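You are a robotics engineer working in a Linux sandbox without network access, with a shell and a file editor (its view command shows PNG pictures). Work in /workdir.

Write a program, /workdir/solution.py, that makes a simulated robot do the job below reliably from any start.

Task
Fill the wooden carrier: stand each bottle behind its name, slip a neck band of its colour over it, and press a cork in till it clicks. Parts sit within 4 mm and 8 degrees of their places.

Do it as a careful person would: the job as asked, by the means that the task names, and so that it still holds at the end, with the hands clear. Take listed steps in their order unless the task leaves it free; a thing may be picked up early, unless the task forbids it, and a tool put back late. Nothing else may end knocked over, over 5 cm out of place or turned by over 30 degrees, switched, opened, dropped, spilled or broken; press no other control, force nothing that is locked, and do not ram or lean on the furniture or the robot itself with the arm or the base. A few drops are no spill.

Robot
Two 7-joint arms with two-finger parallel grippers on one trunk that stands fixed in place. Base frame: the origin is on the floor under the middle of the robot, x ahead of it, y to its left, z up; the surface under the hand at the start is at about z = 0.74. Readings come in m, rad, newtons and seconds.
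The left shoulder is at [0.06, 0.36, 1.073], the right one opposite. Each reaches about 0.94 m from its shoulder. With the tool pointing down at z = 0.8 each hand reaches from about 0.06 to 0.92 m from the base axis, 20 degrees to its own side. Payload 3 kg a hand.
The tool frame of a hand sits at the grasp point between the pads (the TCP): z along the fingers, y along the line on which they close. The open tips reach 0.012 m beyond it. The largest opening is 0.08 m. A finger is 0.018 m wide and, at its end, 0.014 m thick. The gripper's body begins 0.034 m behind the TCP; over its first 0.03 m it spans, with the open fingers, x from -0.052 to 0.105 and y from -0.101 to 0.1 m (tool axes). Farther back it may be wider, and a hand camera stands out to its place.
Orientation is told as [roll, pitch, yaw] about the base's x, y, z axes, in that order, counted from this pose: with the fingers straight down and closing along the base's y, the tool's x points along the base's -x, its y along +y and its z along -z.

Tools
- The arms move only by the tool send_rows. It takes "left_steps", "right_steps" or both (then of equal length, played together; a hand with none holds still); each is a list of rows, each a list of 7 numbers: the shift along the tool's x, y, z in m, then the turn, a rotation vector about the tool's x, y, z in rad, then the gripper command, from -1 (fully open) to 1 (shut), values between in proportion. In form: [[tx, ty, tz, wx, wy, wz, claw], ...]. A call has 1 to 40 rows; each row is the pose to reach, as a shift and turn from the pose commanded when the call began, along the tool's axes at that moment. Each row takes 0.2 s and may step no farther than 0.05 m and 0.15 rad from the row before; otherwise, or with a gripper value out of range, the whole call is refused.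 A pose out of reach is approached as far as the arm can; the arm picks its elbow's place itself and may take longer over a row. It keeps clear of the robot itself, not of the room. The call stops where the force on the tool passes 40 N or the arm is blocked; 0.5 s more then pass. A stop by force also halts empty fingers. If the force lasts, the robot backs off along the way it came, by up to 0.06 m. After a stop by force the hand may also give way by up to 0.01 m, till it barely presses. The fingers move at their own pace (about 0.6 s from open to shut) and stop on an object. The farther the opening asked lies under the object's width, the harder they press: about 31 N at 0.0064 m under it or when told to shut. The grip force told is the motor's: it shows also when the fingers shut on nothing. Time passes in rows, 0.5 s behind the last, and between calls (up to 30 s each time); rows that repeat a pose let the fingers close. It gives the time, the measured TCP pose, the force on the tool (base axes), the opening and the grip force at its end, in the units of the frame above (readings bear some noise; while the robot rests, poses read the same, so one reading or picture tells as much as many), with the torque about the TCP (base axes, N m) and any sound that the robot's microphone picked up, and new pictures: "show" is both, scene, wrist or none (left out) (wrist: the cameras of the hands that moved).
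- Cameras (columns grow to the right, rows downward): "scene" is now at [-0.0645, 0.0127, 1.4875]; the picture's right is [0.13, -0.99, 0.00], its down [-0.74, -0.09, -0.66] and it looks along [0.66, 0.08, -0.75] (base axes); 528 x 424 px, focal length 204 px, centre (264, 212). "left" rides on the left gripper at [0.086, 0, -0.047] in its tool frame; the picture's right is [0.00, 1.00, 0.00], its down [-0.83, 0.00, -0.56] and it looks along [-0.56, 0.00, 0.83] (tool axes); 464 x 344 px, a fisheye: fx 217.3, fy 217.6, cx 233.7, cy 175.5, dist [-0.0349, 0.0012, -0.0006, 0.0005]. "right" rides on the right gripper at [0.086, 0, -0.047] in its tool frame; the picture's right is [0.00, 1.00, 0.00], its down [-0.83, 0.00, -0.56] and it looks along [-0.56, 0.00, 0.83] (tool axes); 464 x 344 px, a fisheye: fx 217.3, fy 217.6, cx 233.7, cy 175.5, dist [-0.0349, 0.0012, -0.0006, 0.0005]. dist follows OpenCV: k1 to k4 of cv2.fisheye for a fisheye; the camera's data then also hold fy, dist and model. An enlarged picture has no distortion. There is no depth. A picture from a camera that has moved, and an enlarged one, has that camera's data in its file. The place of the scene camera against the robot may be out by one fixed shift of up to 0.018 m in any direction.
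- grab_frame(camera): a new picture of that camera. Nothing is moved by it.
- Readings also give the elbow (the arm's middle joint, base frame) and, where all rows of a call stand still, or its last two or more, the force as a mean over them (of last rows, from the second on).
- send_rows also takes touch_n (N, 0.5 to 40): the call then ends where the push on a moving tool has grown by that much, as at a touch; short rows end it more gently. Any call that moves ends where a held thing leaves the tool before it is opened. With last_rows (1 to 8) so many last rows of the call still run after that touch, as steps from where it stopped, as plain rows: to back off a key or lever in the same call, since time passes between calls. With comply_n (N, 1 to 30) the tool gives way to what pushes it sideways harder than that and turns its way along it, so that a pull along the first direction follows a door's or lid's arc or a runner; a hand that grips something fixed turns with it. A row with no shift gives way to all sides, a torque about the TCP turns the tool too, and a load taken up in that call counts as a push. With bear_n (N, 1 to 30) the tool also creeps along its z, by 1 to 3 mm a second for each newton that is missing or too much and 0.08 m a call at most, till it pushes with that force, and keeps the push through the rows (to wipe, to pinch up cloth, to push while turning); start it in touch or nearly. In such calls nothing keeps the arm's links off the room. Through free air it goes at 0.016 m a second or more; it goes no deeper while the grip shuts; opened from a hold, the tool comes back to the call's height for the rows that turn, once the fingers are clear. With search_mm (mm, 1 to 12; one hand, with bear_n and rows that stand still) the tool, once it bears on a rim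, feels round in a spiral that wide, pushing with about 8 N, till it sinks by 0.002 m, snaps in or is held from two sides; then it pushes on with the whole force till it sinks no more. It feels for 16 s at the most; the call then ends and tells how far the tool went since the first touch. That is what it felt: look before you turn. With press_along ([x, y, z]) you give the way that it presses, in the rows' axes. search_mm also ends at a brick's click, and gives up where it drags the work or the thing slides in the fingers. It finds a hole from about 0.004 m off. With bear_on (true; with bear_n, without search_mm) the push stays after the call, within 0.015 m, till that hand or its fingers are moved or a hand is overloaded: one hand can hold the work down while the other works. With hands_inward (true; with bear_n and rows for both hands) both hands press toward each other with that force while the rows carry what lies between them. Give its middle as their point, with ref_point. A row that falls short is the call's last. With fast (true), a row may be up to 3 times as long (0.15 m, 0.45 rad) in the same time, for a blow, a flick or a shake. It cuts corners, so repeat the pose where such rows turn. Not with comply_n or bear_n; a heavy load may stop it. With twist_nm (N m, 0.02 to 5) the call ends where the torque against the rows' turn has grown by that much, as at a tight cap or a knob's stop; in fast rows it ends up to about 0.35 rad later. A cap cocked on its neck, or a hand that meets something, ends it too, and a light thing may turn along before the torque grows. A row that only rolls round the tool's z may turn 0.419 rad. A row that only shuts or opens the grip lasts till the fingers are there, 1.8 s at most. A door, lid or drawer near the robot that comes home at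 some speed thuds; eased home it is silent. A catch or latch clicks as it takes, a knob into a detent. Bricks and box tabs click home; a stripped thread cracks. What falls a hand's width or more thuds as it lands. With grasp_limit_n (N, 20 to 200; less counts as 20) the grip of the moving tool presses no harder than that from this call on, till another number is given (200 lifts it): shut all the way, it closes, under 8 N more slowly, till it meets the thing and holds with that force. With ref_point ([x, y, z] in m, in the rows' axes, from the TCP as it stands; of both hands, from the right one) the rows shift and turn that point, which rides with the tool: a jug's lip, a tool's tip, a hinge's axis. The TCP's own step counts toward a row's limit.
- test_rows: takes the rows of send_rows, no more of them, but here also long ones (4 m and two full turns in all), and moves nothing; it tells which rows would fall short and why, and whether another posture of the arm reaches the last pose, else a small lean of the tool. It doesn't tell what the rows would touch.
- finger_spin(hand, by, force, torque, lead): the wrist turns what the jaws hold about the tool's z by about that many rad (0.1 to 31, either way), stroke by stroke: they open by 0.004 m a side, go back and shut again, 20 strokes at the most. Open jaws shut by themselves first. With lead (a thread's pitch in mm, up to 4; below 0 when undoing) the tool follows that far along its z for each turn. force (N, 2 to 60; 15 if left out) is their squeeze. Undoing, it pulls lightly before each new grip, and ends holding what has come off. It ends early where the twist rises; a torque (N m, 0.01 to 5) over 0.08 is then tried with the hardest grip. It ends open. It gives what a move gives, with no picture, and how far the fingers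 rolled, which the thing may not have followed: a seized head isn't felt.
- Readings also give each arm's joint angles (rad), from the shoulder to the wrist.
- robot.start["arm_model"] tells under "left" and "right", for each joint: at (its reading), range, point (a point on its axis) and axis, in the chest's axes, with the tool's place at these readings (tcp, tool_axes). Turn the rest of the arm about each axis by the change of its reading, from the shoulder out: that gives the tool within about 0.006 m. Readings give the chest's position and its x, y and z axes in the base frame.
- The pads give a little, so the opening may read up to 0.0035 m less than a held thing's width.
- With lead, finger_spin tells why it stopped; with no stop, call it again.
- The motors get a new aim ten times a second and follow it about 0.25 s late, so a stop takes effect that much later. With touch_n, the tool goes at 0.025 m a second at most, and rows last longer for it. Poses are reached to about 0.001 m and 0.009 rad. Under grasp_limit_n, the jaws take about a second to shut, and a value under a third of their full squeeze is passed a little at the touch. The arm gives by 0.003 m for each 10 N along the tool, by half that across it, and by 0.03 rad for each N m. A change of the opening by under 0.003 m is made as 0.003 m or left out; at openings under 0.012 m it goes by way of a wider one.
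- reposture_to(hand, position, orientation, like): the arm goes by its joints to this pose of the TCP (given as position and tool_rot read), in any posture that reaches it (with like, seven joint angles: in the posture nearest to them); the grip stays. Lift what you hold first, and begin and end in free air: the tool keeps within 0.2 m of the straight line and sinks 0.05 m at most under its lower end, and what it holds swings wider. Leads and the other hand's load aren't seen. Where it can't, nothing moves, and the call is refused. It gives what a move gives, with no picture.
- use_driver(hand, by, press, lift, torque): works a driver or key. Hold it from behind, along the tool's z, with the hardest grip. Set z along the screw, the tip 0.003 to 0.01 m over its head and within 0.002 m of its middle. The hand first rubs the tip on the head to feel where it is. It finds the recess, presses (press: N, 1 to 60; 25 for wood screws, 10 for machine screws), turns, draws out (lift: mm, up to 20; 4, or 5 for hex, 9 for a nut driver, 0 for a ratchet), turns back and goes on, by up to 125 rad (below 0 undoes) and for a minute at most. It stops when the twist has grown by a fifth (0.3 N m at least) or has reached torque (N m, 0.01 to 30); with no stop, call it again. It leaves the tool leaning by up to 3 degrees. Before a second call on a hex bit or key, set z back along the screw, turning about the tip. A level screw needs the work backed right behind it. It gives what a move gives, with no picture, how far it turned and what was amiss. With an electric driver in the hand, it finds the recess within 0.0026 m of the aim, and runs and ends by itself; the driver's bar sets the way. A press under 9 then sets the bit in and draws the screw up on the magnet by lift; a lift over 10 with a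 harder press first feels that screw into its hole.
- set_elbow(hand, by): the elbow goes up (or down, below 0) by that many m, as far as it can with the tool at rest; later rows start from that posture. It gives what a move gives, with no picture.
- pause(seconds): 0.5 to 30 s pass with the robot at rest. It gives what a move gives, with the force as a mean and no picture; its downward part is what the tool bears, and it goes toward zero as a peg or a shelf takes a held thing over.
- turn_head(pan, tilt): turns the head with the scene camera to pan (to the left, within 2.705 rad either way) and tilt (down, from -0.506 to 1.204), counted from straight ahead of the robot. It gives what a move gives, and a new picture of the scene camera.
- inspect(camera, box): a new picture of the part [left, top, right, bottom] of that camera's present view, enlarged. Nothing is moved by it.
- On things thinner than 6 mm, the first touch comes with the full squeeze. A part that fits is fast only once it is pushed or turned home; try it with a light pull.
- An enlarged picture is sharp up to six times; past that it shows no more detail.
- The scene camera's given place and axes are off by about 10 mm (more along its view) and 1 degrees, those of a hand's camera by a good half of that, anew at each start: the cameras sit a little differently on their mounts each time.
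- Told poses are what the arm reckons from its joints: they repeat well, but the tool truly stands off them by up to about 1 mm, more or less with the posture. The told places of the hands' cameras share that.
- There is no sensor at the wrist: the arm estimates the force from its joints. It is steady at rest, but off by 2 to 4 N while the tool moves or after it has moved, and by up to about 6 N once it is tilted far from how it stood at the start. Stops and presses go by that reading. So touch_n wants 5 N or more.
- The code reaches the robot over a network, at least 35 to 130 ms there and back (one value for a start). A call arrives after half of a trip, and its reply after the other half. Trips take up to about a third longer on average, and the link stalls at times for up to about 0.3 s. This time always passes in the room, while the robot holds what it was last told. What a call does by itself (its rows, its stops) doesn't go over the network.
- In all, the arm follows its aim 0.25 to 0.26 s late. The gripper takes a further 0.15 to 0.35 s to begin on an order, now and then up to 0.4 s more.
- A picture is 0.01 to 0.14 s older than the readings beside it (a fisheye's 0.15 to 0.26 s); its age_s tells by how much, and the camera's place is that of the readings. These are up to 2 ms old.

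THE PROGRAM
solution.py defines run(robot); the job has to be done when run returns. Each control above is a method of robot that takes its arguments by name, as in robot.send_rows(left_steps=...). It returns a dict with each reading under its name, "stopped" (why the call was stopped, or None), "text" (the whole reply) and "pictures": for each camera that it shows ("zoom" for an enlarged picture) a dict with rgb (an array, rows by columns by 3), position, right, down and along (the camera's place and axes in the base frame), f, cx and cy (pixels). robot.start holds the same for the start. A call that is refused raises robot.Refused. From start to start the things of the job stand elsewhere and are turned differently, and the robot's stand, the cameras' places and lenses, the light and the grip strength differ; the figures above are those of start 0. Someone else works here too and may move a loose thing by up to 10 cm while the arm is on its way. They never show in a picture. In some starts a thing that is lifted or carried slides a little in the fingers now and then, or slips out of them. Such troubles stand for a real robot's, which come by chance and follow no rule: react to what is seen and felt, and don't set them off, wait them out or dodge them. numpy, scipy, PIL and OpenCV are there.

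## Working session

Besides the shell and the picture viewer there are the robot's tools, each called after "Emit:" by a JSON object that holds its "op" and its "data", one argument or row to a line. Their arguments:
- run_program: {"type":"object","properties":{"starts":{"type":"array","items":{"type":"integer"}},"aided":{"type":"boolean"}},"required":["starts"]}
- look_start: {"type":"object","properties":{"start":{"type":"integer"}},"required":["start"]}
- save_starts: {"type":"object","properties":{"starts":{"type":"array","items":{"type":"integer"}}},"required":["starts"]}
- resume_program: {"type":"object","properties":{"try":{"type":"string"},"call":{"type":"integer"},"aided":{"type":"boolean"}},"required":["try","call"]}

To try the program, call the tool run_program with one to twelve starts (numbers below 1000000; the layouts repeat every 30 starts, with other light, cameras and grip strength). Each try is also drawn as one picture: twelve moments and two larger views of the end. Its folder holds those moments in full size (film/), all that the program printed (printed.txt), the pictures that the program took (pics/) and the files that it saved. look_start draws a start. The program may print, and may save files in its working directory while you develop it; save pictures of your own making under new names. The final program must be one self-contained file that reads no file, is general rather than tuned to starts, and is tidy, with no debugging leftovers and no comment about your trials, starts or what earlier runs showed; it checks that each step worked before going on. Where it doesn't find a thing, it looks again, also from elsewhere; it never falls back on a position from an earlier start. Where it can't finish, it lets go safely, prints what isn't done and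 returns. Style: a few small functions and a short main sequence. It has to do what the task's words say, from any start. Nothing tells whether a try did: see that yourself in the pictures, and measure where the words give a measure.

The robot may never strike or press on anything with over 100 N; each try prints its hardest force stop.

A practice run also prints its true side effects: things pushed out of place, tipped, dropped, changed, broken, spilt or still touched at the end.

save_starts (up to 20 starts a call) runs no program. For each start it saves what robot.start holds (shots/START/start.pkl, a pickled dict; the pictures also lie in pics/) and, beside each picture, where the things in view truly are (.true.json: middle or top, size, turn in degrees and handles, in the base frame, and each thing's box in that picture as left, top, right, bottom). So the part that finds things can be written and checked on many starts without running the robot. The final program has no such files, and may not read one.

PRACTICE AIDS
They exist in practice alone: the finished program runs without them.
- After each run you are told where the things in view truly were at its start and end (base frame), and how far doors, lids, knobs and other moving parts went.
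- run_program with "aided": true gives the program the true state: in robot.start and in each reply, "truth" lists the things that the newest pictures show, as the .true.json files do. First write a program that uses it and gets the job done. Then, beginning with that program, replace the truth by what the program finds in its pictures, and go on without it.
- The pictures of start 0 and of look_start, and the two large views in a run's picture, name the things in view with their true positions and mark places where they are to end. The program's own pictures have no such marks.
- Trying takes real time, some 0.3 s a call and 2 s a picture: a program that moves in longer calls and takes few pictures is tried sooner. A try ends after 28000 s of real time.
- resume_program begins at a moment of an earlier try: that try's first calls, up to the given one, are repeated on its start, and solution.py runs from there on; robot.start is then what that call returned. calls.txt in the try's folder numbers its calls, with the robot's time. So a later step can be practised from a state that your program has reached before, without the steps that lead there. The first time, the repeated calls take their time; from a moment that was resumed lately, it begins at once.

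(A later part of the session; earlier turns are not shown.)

```bash
cd /workdir; ls; ls dev runs; cat dev/base.py; cat dev/geo.py; cat dev/e7.py
```

```text
dev
pics
runs
shots
solution.py
start0
dev:
ba1.py
base.py
e1.py
e2.py
e3.py
e4.py
e5.py
e6.py
e7.py
fit1.py
geo.py
geo2.py
m.png
meas.py
mont.py
summ.py

runs:
002_start1
003_start0
004_start0
005_start0
006_start0
007_start0
008_start0
009_start0
010_start1
010_start11
010_start13
010_start14
010_start2
010_start5
010_start7
010_start8
import numpy as np, pickle, cv2
from scipy.spatial.transform import Rotation as Rot
DOWN=np.diag([-1.0,1.0,-1.0])
def attitude(yaw,tilt=0.0):
    return Rot.from_euler('ZY',[yaw,-tilt]).as_matrix()@DOWN
class Rig:
    def __init__(s,robot):
        s.robot=robot; s.last=robot.start; s.claw={'left':-1.0,'right':-1.0}; s.log=[]
    def pose(s,h):
        return np.array(s.last[h+'_position']), Rot.from_euler('xyz',s.last[h+'_tool_rot']).as_matrix()@DOWN
    def rows(s,h,ways,claw,step=0.045,turn=0.13,hold=0):
        p0,R0=s.pose(h); p,R=p0,R0; rows=[]
        for q,Q in ways:
            q=np.array(q,float); w=Rot.from_matrix(R.T@Q).as_rotvec()
            n=max(1,int(np.ceil(max(np.linalg.norm(q-p)/step,np.linalg.norm(w)/turn))))
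            for k in range(1,n+1):
                pk=p+(q-p)*k/n; Rk=R@Rot.from_rotvec(w*k/n).as_matrix()
                rows.append([*map(float,R0.T@(pk-p0)),*map(float,Rot.from_matrix(R0.T@Rk).as_rotvec()),float(claw)])
            p,R=q,Q
        return rows+[rows[-1]]*hold
    def move(s,h,ways,claw=None,step=0.045,turn=0.13,hold=0,**kw):
        if claw is not None: s.claw[h]=claw
        rows=s.rows(h,ways,s.claw[h],step,turn,hold)
        s.last=s.robot.send_rows(**{h+'_steps':rows},**kw)
        r=s.last; p,R=s.pose(h)
        print(h,'t',r['time_s'],'p',p,'err mm',np.round((p-ways[-1][0])*1e3,1),'rot',np.round(Rot.from_matrix(R@ways[-1][1].T).as_rotvec(),3),'F',r[h+'_ft_force'],'w',r[h+'_width'],'g',r[h+'_gripper_force'],'stop',(r['stopped'] or '')[:70])
        return r
    def box(s,h,point,radius):
        p,R=s.pose(h)
        c=p+R@[0.086,0,-0.047]
        A=R@np.array([[0,1,0],[-0.827,0,-0.562],[-0.562,0,0.827]]).T
        v=A.T@(np.array(point)-c); d=np.linalg.norm(v)
        th=np.arccos(v[2]/d); td=th*(1-0.0349*th**2); u=v[:2]/max(1e-9,np.hypot(*v[:2]))*td*217.3+[233.7,175.5]
        r=217.3*np.arctan(radius/d)
        return [float(max(0,u[0]-r)),float(max(0,u[1]-r)),float(min(464,u[0]+r)),float(min(344,u[1]+r))]
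    def zoom(s,h,point,radius,tag=''):
        r=s.robot.inspect(camera=h,box=s.box(h,point,radius))
        s.log.append(dict(tag=tag,hand=h,pose=s.pose(h),pic=r['pictures']['zoom'],truth=r.get('truth'),joints=s.last[h+'_joint angles']))
        return r['pictures']['zoom']
    def save(s,name): pickle.dump(s.log,open(name,'wb'))
def over(cam_xyz,yaw,tilt=0.0):
    R=attitude(yaw,tilt)
    return np.array(cam_xyz)-R@[0.086,0,-0.047],R
def aim(point,dist,yaw,tilt=0.0):
    R=attitude(yaw,tilt)
    return over(np.array(point)-dist*R@[-0.562,0,0.827],yaw,tilt)
import numpy as np, cv2, pickle
from scipy.spatial.transform import Rotation as Rot
from scipy.optimize import least_squares
from scipy.ndimage import map_coordinates
class Cam:
    def __init__(s,pic,d=np.zeros(6),fs=1.0):
        A=np.array([pic['right'],pic['down'],pic['along']]).T
        U,_,Vt=np.linalg.svd(A); A=U@Vt
        s.c=np.array(pic['position'])+A@d[:3]; s.A=A@Rot.from_rotvec(d[3:6]).as_matrix()
        s.f=pic['f']*fs; s.o=np.array([pic['cx'],pic['cy']])-0.5; s.rgb=pic['rgb']
    def px(s,P):
        v=(np.asarray(P)-s.c)@s.A
        return v[...,:2]/v[...,2:]*s.f+s.o
    def ray(s,u):
        u=(np.asarray(u,float)-s.o)/s.f
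        return np.concatenate([u,np.ones_like(u[...,:1])],-1)@s.A.T
    def at(s,u,z):
        r=s.ray(u); return s.c+r*((z-s.c[2])/r[...,2:])
def sample(img,u):
    u=np.asarray(u,np.float32); sh=u.shape[:-1]
    o=cv2.remap(img,u[...,0].reshape(-1,sh[-1]),u[...,1].reshape(-1,sh[-1]),cv2.INTER_LINEAR,borderMode=cv2.BORDER_REPLICATE)
    return o.reshape(sh+img.shape[2:])
import time
def run(robot):
    t0=time.time()
    g=Rig(robot)
    C=np.array([t for t in robot.start['truth'] if 'carrier' in t['name']][0]['centre']); C[2]=0.786
    S={'left':np.array([0.06,0.36]),'right':np.array([0.06,-0.36])}
    park={'left':([0.4,0.45,1.1],attitude(0)),'right':([0.4,-0.45,1.1],attitude(0))}
    def az(h,p): return np.arctan2(p[1]-S[h][1],p[0]-S[h][0])
    g.move('right',[park['right']])
    for h in ('left','right'):
        if h=='left':
            P=np.array([0.7,0.1,0.78]); g.move(h,[aim(P,0.45,az(h,P),0.0)],hold=3); g.zoom(h,P,0.27,'first')
        for dy,tilt in ((0.9,0),(0,0.3),(-0.9,0)):
            g.move(h,[aim(C,0.27,az(h,C)+dy,tilt)],hold=3); g.zoom(h,C,0.125,'carrier')
        tiles=[(0.07,0.03),(0.07,0.26),(-0.19,0.26),(-0.19,0.03)] if h=='left' else [(0.07,-0.22),(0.04,-0.42),(-0.19,-0.42),(-0.19,-0.2)]
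        for dx,dy in tiles:
            P=np.array([C[0]+dx,C[1]+dy,0.75]); g.move(h,[aim(P,0.45,az(h,P),-0.1)],hold=3); g.zoom(h,P,0.19,'tile')
        if h=='left': g.move(h,[park[h]])
    r=g.move('right',[([0.95,-0.36,1.1],attitude(0))]); print(r['text'][-400:])
    g.move('right',[([0.6,-0.36,1.1],attitude(0))])
    g.save('e7.pkl'); print('REAL',t0,time.time())
```

```bash
cd /workdir; cat dev/geo2.py dev/fit1.py dev/ba1.py dev/mont.py; cat dev/e5.py
```

```text
import numpy as np, cv2, pickle
from scipy.spatial.transform import Rotation as Rot
from scipy.optimize import least_squares
from scipy.ndimage import map_coordinates
class Cam:
    def __init__(s,pic,d=np.zeros(6),fs=1.0):
        A=np.array([pic['right'],pic['down'],pic['along']]).T
        U,_,Vt=np.linalg.svd(A); A=U@Vt
        s.c=np.array(pic['position'])+A@d[:3]; s.A=A@Rot.from_rotvec(d[3:6]).as_matrix()
        s.f=pic['f']*fs; s.o=np.array([pic['cx'],pic['cy']])-0.5; s.rgb=pic['rgb']
    def px(s,P):
        v=(np.asarray(P)-s.c)@s.A
        return v[...,:2]/v[...,2:]*s.f+s.o
    def ray(s,u):
        u=(np.asarray(u,float)-s.o)/s.f
        return np.concatenate([u,np.ones_like(u[...,:1])],-1)@s.A.T
    def at(s,u,z):
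        r=s.ray(u); return s.c+r*((z-s.c[2])/r[...,2:])
def sample(img,u):
    u=np.asarray(u,np.float32); sh=u.shape[:-1]
    o=cv2.remap(img,u[...,0].reshape(-1,sh[-1]),u[...,1].reshape(-1,sh[-1]),cv2.INTER_LINEAR,borderMode=cv2.BORDER_REPLICATE)
    return o.reshape(sh+img.shape[2:])
def arcs(base,axis,eye,rims,frac=0.95):
    e=eye-base; u=e-axis*(e@axis); dd=np.linalg.norm(u); u/=dd; v=np.cross(axis,u)
    P=[];N=[]
    for r,z,s in rims:
        a=np.linspace(-1,1,41)*np.arccos(r/dd)*frac
        rad=np.cos(a)[:,None]*u+np.sin(a)[:,None]*v
        p=base+r*rad+z*axis; t=np.cross(axis,rad); n=np.cross(t,eye-p); n/=np.linalg.norm(n,axis=1)[:,None]
        n*=np.sign(n@axis)[:,None]*s
        P.append(p);N.append(n)
    return np.vstack(P),np.vstack(N)
def edges(cam,F,P,N,reach):
    t=np.linspace(-reach,reach,41)
    U=cam.px(P[:,None]+t[:,None]*N[:,None]); v=sample(F,U)
    g=v[:,:-2]-v[:,2:]; k=np.clip(g.argmax(1),1,g.shape[1]-2); i=np.arange(len(k))
    a,b,c=g[i,k-1],g[i,k],g[i,k+1]
    off=t[k+1]+(t[1]-t[0])*np.clip(0.5*(a-c)/np.minimum(a-2*b+c,-1e-6),-1,1)
    return off,b
def fitb(cam,base,free,rims):
    rgb=cv2.GaussianBlur(cam.rgb.astype(np.float32),(0,0),1.0); F=rgb[...,0]-1.0*rgb[...,1]
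    axis=np.array([0,0,1.]); base=np.array(base,float)
    for reach in (.005,.003,.002,.001,.001):
        P,N=arcs(base,axis,cam.c,rims); off,w=edges(cam,F,P,N,reach)
        J=np.c_[N,np.cross(P-base,N)[:,:2]*10][:,free]
        x=np.zeros(5); x[free]=least_squares(lambda x:(J@x-off*1e3),np.zeros(len(free)),loss='cauchy',f_scale=reach*200).x*1e-3
        base+=x[:3]; axis=Rot.from_rotvec([x[3]*10,x[4]*10,0]).apply(axis)
    return base,axis,np.median(np.abs(off))*1e3
from geo import *
L=pickle.load(open('../runs/007_start0/e4.pkl','rb'))
d=np.r_[-1.48e-3,2.33e-3,3.92e-3,np.radians([-0.04,-0.14,-0.29])]
C={l['tag']:(Cam(l['pic'],d),l['pose']) for l in L}
def arcs(base,axis,eye,rims,frac=0.95):
    e=eye-base; u=e-axis*(e@axis); dd=np.linalg.norm(u); u/=dd; v=np.cross(axis,u)
    P=[];N=[]
    for r,z,s in rims:
        a=np.linspace(-1,1,41)*np.arccos(r/dd)*frac
        rad=np.cos(a)[:,None]*u+np.sin(a)[:,None]*v
        p=base+r*rad+z*axis; t=np.cross(axis,rad); n=np.cross(t,eye-p); n/=np.linalg.norm(n,axis=1)[:,None]
        n*=np.sign(n@axis)[:,None]*s
        P.append(p);N.append(n)
    return np.vstack(P),np.vstack(N)
def edges(cam,F,P,N,reach):
    t=np.linspace(-reach,reach,41)
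    U=cam.px(P[:,None]+t[:,None]*N[:,None]); v=sample(F,U)
    g=v[:,:-2]-v[:,2:]; k=np.clip(g.argmax(1),1,g.shape[1]-2); i=np.arange(len(k))
    a,b,c=g[i,k-1],g[i,k],g[i,k+1]
    off=t[k+1]+(t[1]-t[0])*np.clip(0.5*(a-c)/np.minimum(a-2*b+c,-1e-6),-1,1)
    return off,b
def fitb(cam,base,free,rims):
    rgb=cv2.GaussianBlur(cam.rgb.astype(np.float32),(0,0),1.0); F=rgb[...,0]-1.0*rgb[...,1]
    axis=np.array([0,0,1.]); base=np.array(base,float)
    for reach in (.005,.003,.002,.001,.001):
        P,N=arcs(base,axis,cam.c,rims); off,w=edges(cam,F,P,N,reach)
        J=np.c_[N,np.cross(P-base,N)[:,:2]*10][:,free]
        x=np.zeros(5); x[free]=least_squares(lambda x:(J@x-off*1e3),np.zeros(len(free)),loss='cauchy',f_scale=reach*200).x*1e-3
        base+=x[:3]; axis=Rot.from_rotvec([x[3]*10,x[4]*10,0]).apply(axis)
    return base,axis,np.median(np.abs(off))*1e3
for tag,g in (('bhover',[.568,.274,.74]),('bheld',None),('bover',None)):
    cam,(p,R)=C[tag]
    for free in ([0,1],[0,1,2],[0,1,2,3],[0,1,2,3,4]):
        b,a,e=fitb(cam,g or p-[0,0,.107],free,[(.0223,.031,-1),(.0223,.065,1)])
        print(tag,free,((b-(g or p))*1e3).round(2),np.degrees(a[:2]).round(2),round(e,3),'neck',((b+.107*a-p)*1e3).round(2),'abs',(b*1e3).round(1))
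cam,_=C['bover']; F=cv2.GaussianBlur(cam.rgb[...,0].astype(np.float32),(0,0),1.0)
for h,rng in (([0.6918,0.159,0.786],(2.1,4.2)),([0.6972,0.0912,0.786],(0,6.28)),([0.765,0.0967,0.786],(0,6.28))):
  h=np.array(h); h0=h.copy()
  for reach in (.004,.002,.001):
    a=np.linspace(*rng,40); rad=np.c_[np.cos(a),np.sin(a),0*a]
    off,w=edges(cam,F,h+.0225*rad,-rad,reach)
    h[:2]+=least_squares(lambda x:-rad[:,:2]@x-off*1e3,np.zeros(2),loss='cauchy',f_scale=.2).x*1e-3
  print((h*1e3).round(1),((h-h0)*1e3).round(2),np.median(np.abs(off))*1e3)
from geo import *
L=[l for l in pickle.load(open('../runs/005_start0/e2.pkl','rb')) if l['tag']=='carrier']
print(L[0]['truth'][:1] if L[0]['truth'] else None)
yaw=np.radians(5)
def holes(x,y,z,yaw,pa,pb):
    c,s=np.cos(yaw),np.sin(yaw)
    return np.array([[x+c*i*pa-s*j*pb,y+s*i*pa+c*j*pb,z] for i in(-.5,.5) for j in(1,0,-1)])
obs=[]
for l in L:
    cam=Cam(l['pic']); g=cv2.GaussianBlur(l['pic']['rgb'][...,0].astype(np.float32),(0,0),0.7)
    H=holes(.732,.094,.785,yaw,.07,.07); o=[]
    n,lab,st,ce=cv2.connectedComponentsWithStats((g<0.6*np.median(g[180:280,180:280][g[180:280,180:280]>100])).astype(np.uint8))
    for k,h in enumerate(H):
        u=cam.px(h); i=np.argmin(np.linalg.norm(ce-u,axis=1)+1e3*(st[:,4]<500))
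        c=cam.at(ce[i],.785)
        a=np.linspace(0,2*np.pi,48,endpoint=False); r=np.linspace(.017,.031,141)
        P=c+np.stack([np.cos(a)[:,None]*r,np.sin(a)[:,None]*r,0*a[:,None]*r],-1)
        U=cam.px(P); v=sample(g,U)
        top=np.median(v[:,-15:],axis=1)
        for j in range(48):
            d=np.gradient(cv2.GaussianBlur(v[j][None],(0,0),3)[0])
            lo=np.where(v[j]<0.8*top[j])[0]
            if len(lo)==0: continue
            m=lo[-1]; a0=max(0,m-12); m=a0+np.argmax(d[a0:m+6])
            o.append((k,*U[j,m]))
    obs.append(np.array(o))
def res(p,use):
    H=holes(*p[:6]); out=[]
    for i in use:
        cam=Cam(L[i]['pic'],p[7:13],p[13]); o=obs[i]
        P=cam.at(o[:,1:],p[2]); out.append(np.linalg.norm(P-H[o[:,0].astype(int)],axis=1)-p[6])
    return np.concatenate(out)*1e3
for use in [range(8),[0,2,4],[2,4,5],[3,4,5,6]]:
  for fixf in (0,1):
    p0=np.r_[.732,.094,.785,yaw,.07,.07,.024,np.zeros(6),1]
    f=lambda p:np.r_[res(p,use),(p[13]-1)*1e5*fixf]
    r=least_squares(f,p0,loss='soft_l1',f_scale=0.2,x_scale=1e-3)
    print(list(use),np.round(r.x[:3]*1e3,2),np.degrees(r.x[3]).round(2),np.round(r.x[4:7]*1e3,2),np.round(r.x[7:10]*1e3,2),np.degrees(r.x[10:13]).round(2),r.x[13].round(4),'med res',[float(np.median(np.abs(res(r.x,[i]))).round(2)) for i in range(8)])
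import sys
from PIL import Image, ImageDraw
def mont(files,out,cols=3,scale=1.0):
    ims=[Image.open(f).convert('RGB') for f in files]
    ims=[im.resize((int(im.width*scale),int(im.height*scale)),Image.LANCZOS) for im in ims]
    w=max(i.width for i in ims);h=max(i.height for i in ims)
    rows=(len(ims)+cols-1)//cols
    W=Image.new('RGB',(w*cols,h*rows))
    d=ImageDraw.Draw(W)
    for i,im in enumerate(ims):
        W.paste(im,(w*(i%cols),h*(i//cols)))
        d.text((w*(i%cols)+3,h*(i//cols)+3),files[i].split('/')[-1],fill=(255,255,0))
    W.save(out)
if __name__=='__main__':
    mont(sys.argv[3:],'/workdir/dev/m.png',int(sys.argv[1]),float(sys.argv[2]))
def run(robot):
    g=Rig(robot); R=attitude(0); h='left'
    d=np.r_[-1.48e-3,2.33e-3,3.92e-3,np.radians([-0.04,-0.14,-0.29])]
    rims=[(.0223,.031,-1),(.0223,.065,1)]
    def claw(w): return 1-2*w/0.08
    def here(c,**k): return g.move(h,[g.pose(h)],claw=c,hold=2,**k)
    def extra(r): print('    >>',[l for l in r['text'].split('\n') if not l.startswith(('left','right','chest','head','time'))],[k for k in r if not k.startswith(('left','right','chest','head','time','text','pict','stopped'))])
    def held(zg):
        p,Q=g.pose(h)
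        cam=Cam(g.zoom(h,p+[0,0,-0.05],0.05,'bheld'),d)
        b,a,e=fitb(cam,p-[0,0,zg],[0,1,2,3,4],rims)
        print('HELD',zg,((b-p)*1e3).round(2),np.degrees(a[:2]).round(2),round(e,3))
        return Q.T@(b-p),Q.T@a
    g.move('right',[([0.45,-0.4,1.1],attitude(0))])
    B=np.array([0.568,0.274,0.74]); H=np.array([0.6918,0.159,0.74])
    g.move(h,[(B+[0,0,0.2],R),(B+[0,0,0.15],R)],claw=claw(0.045))
    for zg,dx in ((0.103,0),(0.110,0),(0.1155,0),(0.120,0),(0.107,0.003),(0.113,0)):
        g.move(h,[(B+[dx,0,zg],R)],step=0.02,hold=1)
        here(1)
        g.move(h,[(B+[dx,0,zg+0.03],R)],hold=3)
        b,a=held(zg)
        if zg==0.113: break
        g.move(h,[(B+[dx,0,zg],R)],step=0.01)
        here(claw(0.045))
    g.move(h,[(B+[0,0,0.25],R),(H+[0,0,0.25],R),(H+[0,0,zg+0.06],R)],hold=4)
    b,a=held(zg)
    ax=R@a; Q=Rot.from_rotvec(np.cross(ax,[0,0,1])).as_matrix()@R
    def at(off,z): return (H+off+[0,0,z]-Q@b,Q)
    for off in ([0,0,0],[0.001,0,0],[0.002,0,0],[-0.001,0,0],[-0.002,0,0],[0,0.001,0],[0,0.002,0],[0,-0.001,0],[0,-0.002,0]):
        g.move(h,[at(off,0.05)],hold=1)
        r=g.move(h,[at(off,0.038)],step=0.005,touch_n=6)
        p,Q2=g.pose(h); print('   OFF',off,'foot',((p+Q2@b-H)*1e3).round(1))
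    off=[0.003,0.001,0]
    g.move(h,[at(off,0.05)],hold=1); g.move(h,[at(off,0.038)],step=0.005,touch_n=6)
    r=g.move(h,[g.pose(h)],hold=4,bear_n=8,search_mm=5); extra(r)
    p,Q2=g.pose(h); print('   foot',((p+Q2@b-H)*1e3).round(1))
    if (p+Q2@b-H)[2]>0.04:
        g.move(h,[at([0,0,0],0.05)],hold=3); b,a=held(zg)
        r=g.move(h,[at([0,0,0],0.0)],step=0.005,touch_n=8)
        p,Q2=g.pose(h); print('   foot',((p+Q2@b-H)*1e3).round(1))
        if (p+Q2@b-H)[2]>0.02: return
    here(claw(0.045))
    g.move(h,[(H+[0,0,0.16],R)],hold=3)
    g.zoom(h,H+[0,0,0.08],0.06,'bdone')
    N=np.array([0.5505,0.1263,0.74])
    g.move(h,[(H+[0,0,0.19],R),(N+[0,0,0.19],R),(N+[0,0,0.05],R)],claw=claw(0.05),hold=4)
    g.zoom(h,N+[0,0,0.008],0.035,'nhover')
    g.move(h,[(N+[0,0,0.016],R)],step=0.02,hold=1)
    here(1)
    g.move(h,[(N+[0,0,0.19],R)],hold=3)
    g.zoom(h,g.pose(h)[0]+[0,0,-0.008],0.03,'nheld')
    g.move(h,[(H+[0,0,0.19],R),(H+[0,0,0.126+0.016+0.015],R)],hold=4)
    g.zoom(h,H+[0,0,0.11],0.06,'nover')
    for off in ([0.002,0,0],[0,0.002,0],[-0.002,0,0],[0,-0.003,0],[0,0,0]):
        g.move(h,[(H+off+[0,0,0.126+0.016+0.005],R)],hold=1)
        r=g.move(h,[(H+off+[0,0,0.126+0.016-0.01],R)],step=0.005,touch_n=6)
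    r=g.move(h,[(H+[0,0,0.10],R)],step=0.01,touch_n=6); extra(r)
    if r['left_position'][2]>0.86: return
    here(claw(0.05))
    g.move(h,[(H+[0,0,0.16],R)],hold=3)
    g.zoom(h,H+[0,0,0.10],0.04,'ndone')
    K=np.array([0.463,0.143,0.74])
    g.move(h,[(H+[0,0,0.19],R),(K+[0,0,0.19],R),(K+[0,0,0.06],R)],claw=claw(0.05),hold=4)
    g.zoom(h,K+[0,0,0.014],0.035,'khover')
    g.move(h,[(K+[0,0,0.024],R)],step=0.02,hold=1)
    here(1)
    g.move(h,[(K+[0,0,0.19],R)],hold=3)
    g.zoom(h,g.pose(h)[0]+[0,0,-0.008],0.03,'kheld')
    g.move(h,[(H+[0,0,0.19],R),(H+[0,0,0.126+0.024+0.015],R)],hold=4)
    g.zoom(h,H+[0,0,0.125],0.05,'kover')
    for n in (6,10,15,20,25,30):
        r=g.move(h,[(H+[0,0,0.126+0.008-0.012],R)],step=0.002,touch_n=n); extra(r)
        if 'click' in r['text']: break
    here(claw(0.05))
    g.move(h,[(H+[0,0,0.18],R)],hold=3)
    g.zoom(h,H+[0,0,0.115],0.04,'kdone')
    g.move(h,[(H+[-0.1,0,0.2],R),aim(H+[0,0,0.11],0.18,0,0.4)],hold=3)
    g.zoom(h,H+[0,0,0.10],0.05,'kdone2')
    g.save('e5.pkl')
```

```bash
cd /workdir; cat > dev/show7.py <<'E'
import pickle,sys,numpy as np,cv2
def mont(ims,cols,scale=1.0,out='/workdir/dev/m.png',names=None):
    ims=[cv2.resize(i,None,fx=scale,fy=scale,interpolation=cv2.INTER_AREA if scale<1 else cv2.INTER_CUBIC) for i in ims]
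    h=max(i.shape[0] for i in ims);w=max(i.shape[1] for i in ims)
    W=np.zeros((h*((len(ims)+cols-1)//cols),w*cols,3),np.uint8)
    for k,i in enumerate(ims):
        i=np.ascontiguousarray(i if i.ndim==3 else np.dstack([i]*3))
        if names: cv2.putText(i,str(names[k]),(3,12),0,0.4,(255,255,0),1)
        W[h*(k//cols):h*(k//cols)+i.shape[0],w*(k%cols):w*(k%cols)+i.shape[1]]=i
    cv2.imwrite(out,W[...,::-1])
if __name__=='__main__':
    L=pickle.load(open(f'/workdir/runs/010_start{sys.argv[1]}/e7.pkl','rb'))
    mont([l['pic']['rgb'] for l in L],4,float(sys.argv[2]),names=[l['hand']+l['tag'] for l in L])
E
python3 dev/show7.py 11 1.0
```

```text
(no output)
```

View /workdir/dev/m.png

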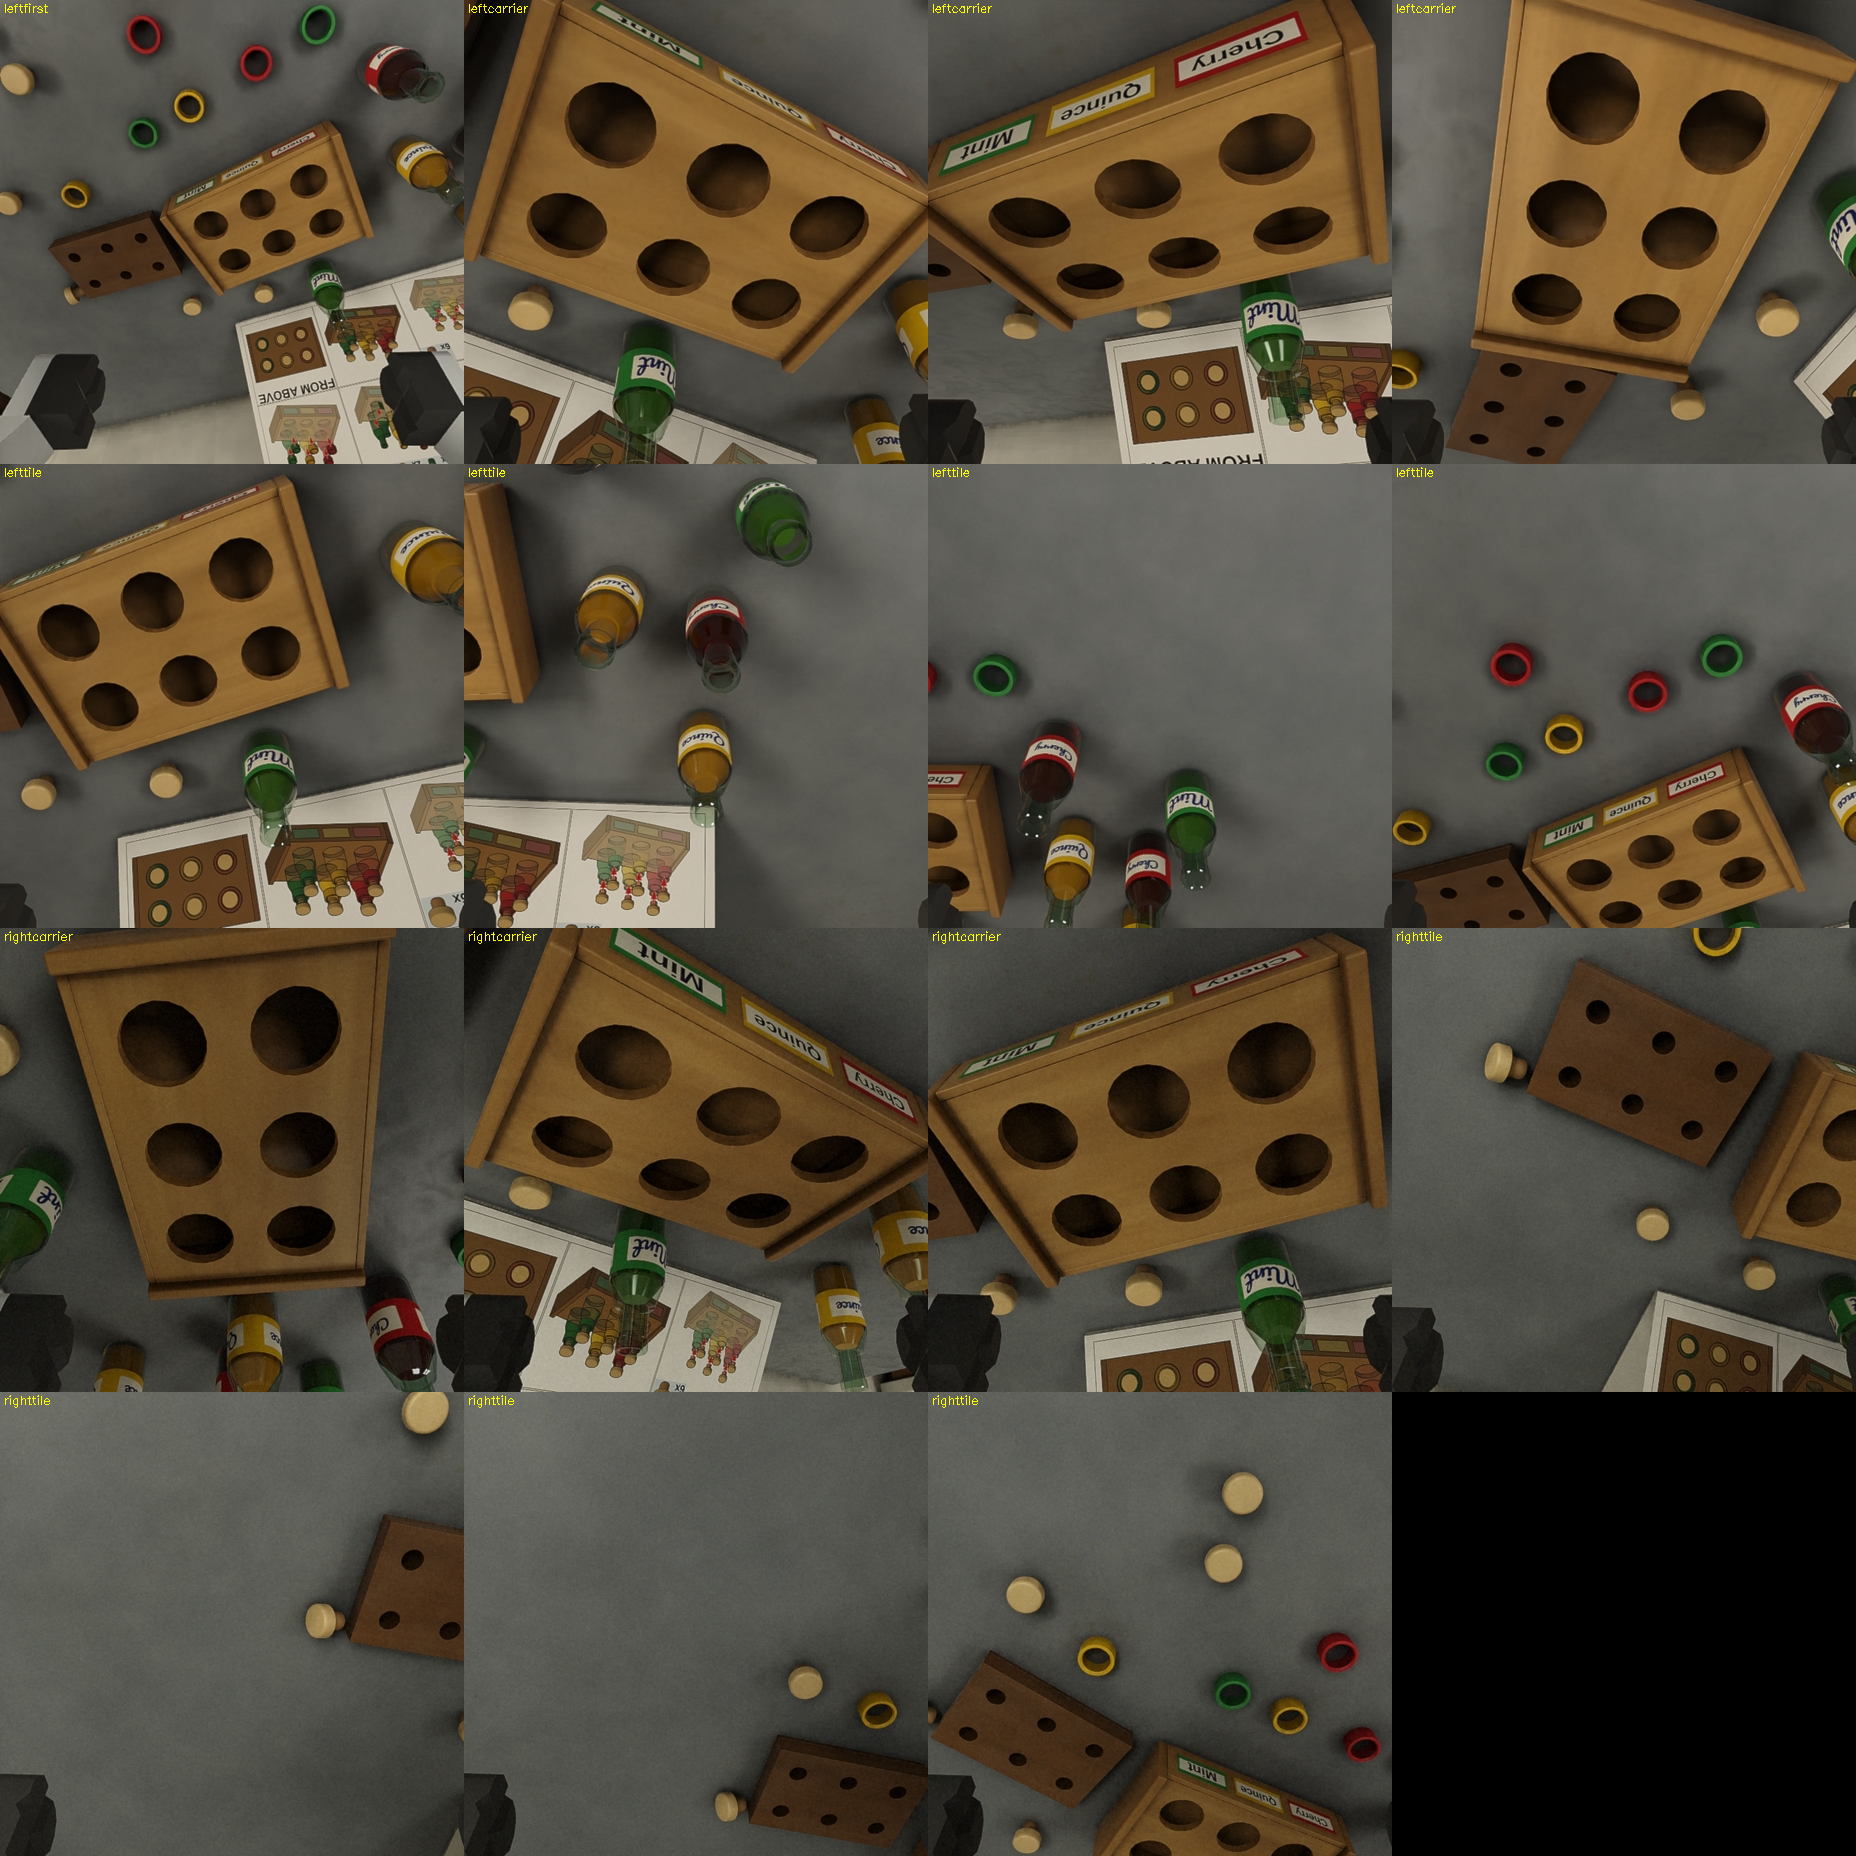

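```bash
cd /workdir; cat > dev/t7.py <<'E'
import pickle,numpy as np,json
for s in (1,2,5,7,8,11,13,14):
    L=pickle.load(open(f'runs/010_start{s}/e7.pkl','rb'))
    T={}
    for l in L:
        for t in l['truth'] or []:
            k=(t['name'],tuple(np.round(t.get('centre',t.get('top')),3)))
            T[k]=t
    if s==1: print([T[k] for k in list(T)[:3]])
    print(s)
    for nm in sorted(set(k[0] for k in T)):
        print('  ',nm,[tuple(float(x) for x in k[1]) for k in T if k[0]==nm])
E
python3 dev/t7.py
```

```text
[{'name': 'wooden carrier', 'centre': [0.669, 0.093, 0.767], 'size': [0.236, 0.156, 0.055], 'yaw': -86.0, 'tilt': 0, 'foot_top_z': [0.74, 0.795]}, {'name': 'cherry cordial bottle', 'centre': [0.649, 0.376, 0.8], 'size': [0.044, 0.044, 0.121], 'yaw': -76.0, 'tilt': 0, 'foot_top_z': [0.74, 0.861]}, {'name': 'neck band', 'centre': [0.484, -0.037, 0.748], 'size': [0.034, 0.034, 0.016], 'yaw': -94.0, 'tilt': 0, 'foot_top_z': [0.74, 0.756]}]
1
   cherry cordial bottle [(0.649, 0.376, 0.8), (0.505, 0.272, 0.8)]
   cork stopper [(0.567, -0.131, 0.754), (0.546, -0.242, 0.754), (0.836, -0.127, 0.754)]
   mint cordial bottle [(0.525, 0.345, 0.8), (0.741, 0.294, 0.8)]
   neck band [(0.484, -0.037, 0.748), (0.518, 0.127, 0.748), (0.545, 0.072, 0.748), (0.479, -0.164, 0.748), (0.437, 0.114, 0.748), (0.462, 0.028, 0.748)]
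   quince cordial bottle [(0.736, 0.393, 0.8), (0.615, 0.273, 0.8)]
   wooden carrier [(0.669, 0.093, 0.767)]
2
   cherry cordial bottle [(0.649, 0.468, 0.8), (0.492, 0.372, 0.8)]
   cork stopper [(0.652, -0.158, 0.754), (0.779, 0.043, 0.754), (0.802, 0.154, 0.754)]
   mint cordial bottle [(0.568, 0.378, 0.8), (0.713, 0.363, 0.8)]
   neck band [(0.529, -0.009, 0.748), (0.456, 0.186, 0.748), (0.515, 0.171, 0.748), (0.536, -0.13, 0.748), (0.44, 0.254, 0.748), (0.478, 0.107, 0.748)]
   quince cordial bottle [(0.721, 0.493, 0.8), (0.646, 0.38, 0.8)]
   wooden carrier [(0.645, 0.2, 0.767)]
5
   cherry cordial bottle [(0.759, 0.28, 0.8), (0.623, 0.172, 0.8)]
   cork stopper [(0.561, 0.07, 0.754), (0.649, -0.326, 0.754), (0.892, -0.198, 0.754)]
   mint cordial bottle [(0.691, 0.265, 0.8), (0.834, 0.167, 0.8)]
   neck band [(0.514, -0.065, 0.748), (0.626, 0.035, 0.748), (0.623, -0.038, 0.748), (0.536, -0.201, 0.748), (0.619, 0.104, 0.748), (0.587, -0.132, 0.748)]
   quince cordial bottle [(0.826, 0.259, 0.8), (0.693, 0.155, 0.8)]
   wooden carrier [(0.753, -0.011, 0.767)]
7
   cherry cordial bottle [(0.753, 0.299, 0.8), (0.608, 0.218, 0.8)]
   cork stopper [(0.87, 0.023, 0.754), (0.886, -0.251, 0.754), (0.546, -0.208, 0.754)]
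   mint cordial bottle [(0.632, 0.32, 0.8), (0.888, 0.124, 0.8)]
   neck band [(0.542, -0.036, 0.748), (0.586, 0.086, 0.748), (0.63, 0.023, 0.748), (0.612, -0.204, 0.748), (0.607, 0.15, 0.748), (0.571, 0.034, 0.748)]
   quince cordial bottle [(0.92, 0.284, 0.8), (0.685, 0.229, 0.8)]
   wooden carrier [(0.745, 0.05, 0.767)]
8
   cherry cordial bottle [(0.762, 0.353, 0.8), (0.668, 0.271, 0.8)]
   cork stopper [(0.534, 0.075, 0.754), (0.876, 0.097, 0.754), (0.634, -0.244, 0.754)]
   mint cordial bottle [(0.679, 0.382, 0.8), (0.887, 0.275, 0.8)]
   neck band [(0.611, -0.063, 0.748), (0.602, 0.127, 0.748), (0.604, 0.068, 0.748), (0.567, -0.17, 0.748), (0.58, 0.207, 0.748), (0.607, 0.006, 0.748)]
   quince cordial bottle [(0.913, 0.354, 0.8), (0.762, 0.285, 0.8)]
   wooden carrier [(0.728, 0.093, 0.767)]
11
   cherry cordial bottle [(0.707, 0.419, 0.8), (0.58, 0.321, 0.8)]
   cork stopper [(0.445, -0.045, 0.754), (0.738, -0.194, 0.752), (0.851, 0.096, 0.754)]
   mint cordial bottle [(0.624, 0.449, 0.8), (0.848, 0.193, 0.8)]
   neck band [(0.459, 0.1, 0.748), (0.527, 0.198, 0.748), (0.541, 0.111, 0.748), (0.587, -0.082, 0.748), (0.518, 0.267, 0.748), (0.548, 0.046, 0.748)]
   quince cordial bottle [(0.82, 0.419, 0.8), (0.695, 0.341, 0.8)]
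   wooden carrier [(0.707, 0.149, 0.767)]
13
   cherry cordial bottle [(0.766, 0.317, 0.8), (0.675, 0.223, 0.8)]
   cork stopper [(0.589, -0.253, 0.754), (0.9, -0.069, 0.754), (0.669, -0.151, 0.754)]
   mint cordial bottle [(0.651, 0.309, 0.8), (0.849, 0.25, 0.8)]
   neck band [(0.55, -0.104, 0.748), (0.586, 0.073, 0.748), (0.595, 0.004, 0.748), (0.654, -0.241, 0.748), (0.593, 0.209, 0.748), (0.612, -0.062, 0.748)]
   quince cordial bottle [(0.849, 0.332, 0.8), (0.763, 0.242, 0.8)]
   wooden carrier [(0.754, 0.053, 0.767)]
14
   cherry cordial bottle [(0.668, 0.48, 0.8), (0.552, 0.372, 0.8)]
   cork stopper [(0.436, 0.248, 0.754), (0.525, -0.188, 0.754), (0.83, 0.211, 0.754)]
   mint cordial bottle [(0.597, 0.462, 0.8), (0.766, 0.335, 0.8)]
   neck band [(0.532, 0.045, 0.748), (0.499, 0.23, 0.748), (0.49, 0.169, 0.748), (0.518, -0.119, 0.748), (0.513, 0.293, 0.748), (0.498, 0.099, 0.748)]
   quince cordial bottle [(0.805, 0.415, 0.8), (0.655, 0.382, 0.8)]
   wooden carrier [(0.632, 0.206, 0.767)]
```

```bash
cd /workdir; cat > dev/c7.py <<'E'
import pickle,numpy as np,sys
sys.path.insert(0,'dev')
from geo import *
from show7 import mont
ims=[];names=[]
for s in (1,2,5,7,8,11,13,14):
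    L=pickle.load(open(f'runs/010_start{s}/e7.pkl','rb'))
    print(s,[ (l['hand'][0],np.median(l['pic']['rgb'].reshape(-1,3),0).astype(int).tolist()) for l in L if l['tag']!='carrier'])
    for i in (0,11): ims.append(L[i]['pic']['rgb']); names.append(s)
mont(ims,4,0.8,names=names)
E
python3 dev/c7.py
```

```text
1 [('l', [75, 72, 62]), ('l', [80, 74, 54]), ('l', [86, 83, 73]), ('l', [99, 98, 91]), ('l', [79, 78, 69]), ('r', [70, 67, 58]), ('r', [83, 81, 74]), ('r', [89, 87, 79]), ('r', [88, 84, 76])]
2 [('l', [78, 79, 77]), ('l', [75, 74, 60]), ('l', [87, 91, 92]), ('l', [91, 97, 102]), ('l', [92, 97, 98]), ('r', [67, 69, 71]), ('r', [72, 76, 82]), ('r', [77, 82, 87]), ('r', [75, 78, 84])]
5 [('l', [78, 80, 79]), ('l', [70, 69, 53]), ('l', [91, 91, 89]), ('l', [82, 86, 89]), ('l', [79, 82, 80]), ('r', [81, 76, 73]), ('r', [81, 78, 77]), ('r', [93, 90, 89]), ('r', [82, 78, 76])]
7 [('l', [87, 85, 77]), ('l', [88, 83, 61]), ('l', [95, 94, 86]), ('l', [103, 102, 97]), ('l', [88, 87, 79]), ('r', [110, 104, 92]), ('r', [106, 103, 95]), ('r', [115, 112, 104]), ('r', [114, 108, 98])]
8 [('l', [107, 105, 100]), ('l', [102, 97, 70]), ('l', [112, 110, 105]), ('l', [135, 135, 134]), ('l', [122, 122, 116]), ('r', [110, 111, 108]), ('r', [115, 118, 117]), ('r', [119, 122, 122]), ('r', [128, 128, 126])]
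11 [('l', [86, 83, 73]), ('l', [87, 79, 56]), ('l', [91, 88, 79]), ('l', [97, 96, 91]), ('l', [90, 87, 77]), ('r', [77, 75, 66]), ('r', [89, 91, 84]), ('r', [84, 85, 79]), ('r', [83, 81, 74])]
13 [('l', [79, 79, 74]), ('l', [77, 75, 58]), ('l', [94, 95, 91]), ('l', [91, 92, 91]), ('l', [93, 94, 89]), ('r', [87, 84, 77]), ('r', [110, 115, 116]), ('r', [115, 120, 122]), ('r', [93, 95, 94])]
14 [('l', [70, 70, 63]), ('l', [73, 71, 53]), ('l', [80, 81, 77]), ('l', [86, 88, 89]), ('l', [82, 83, 79]), ('r', [68, 62, 56]), ('r', [82, 78, 74]), ('r', [79, 76, 72]), ('r', [82, 78, 74])]
```

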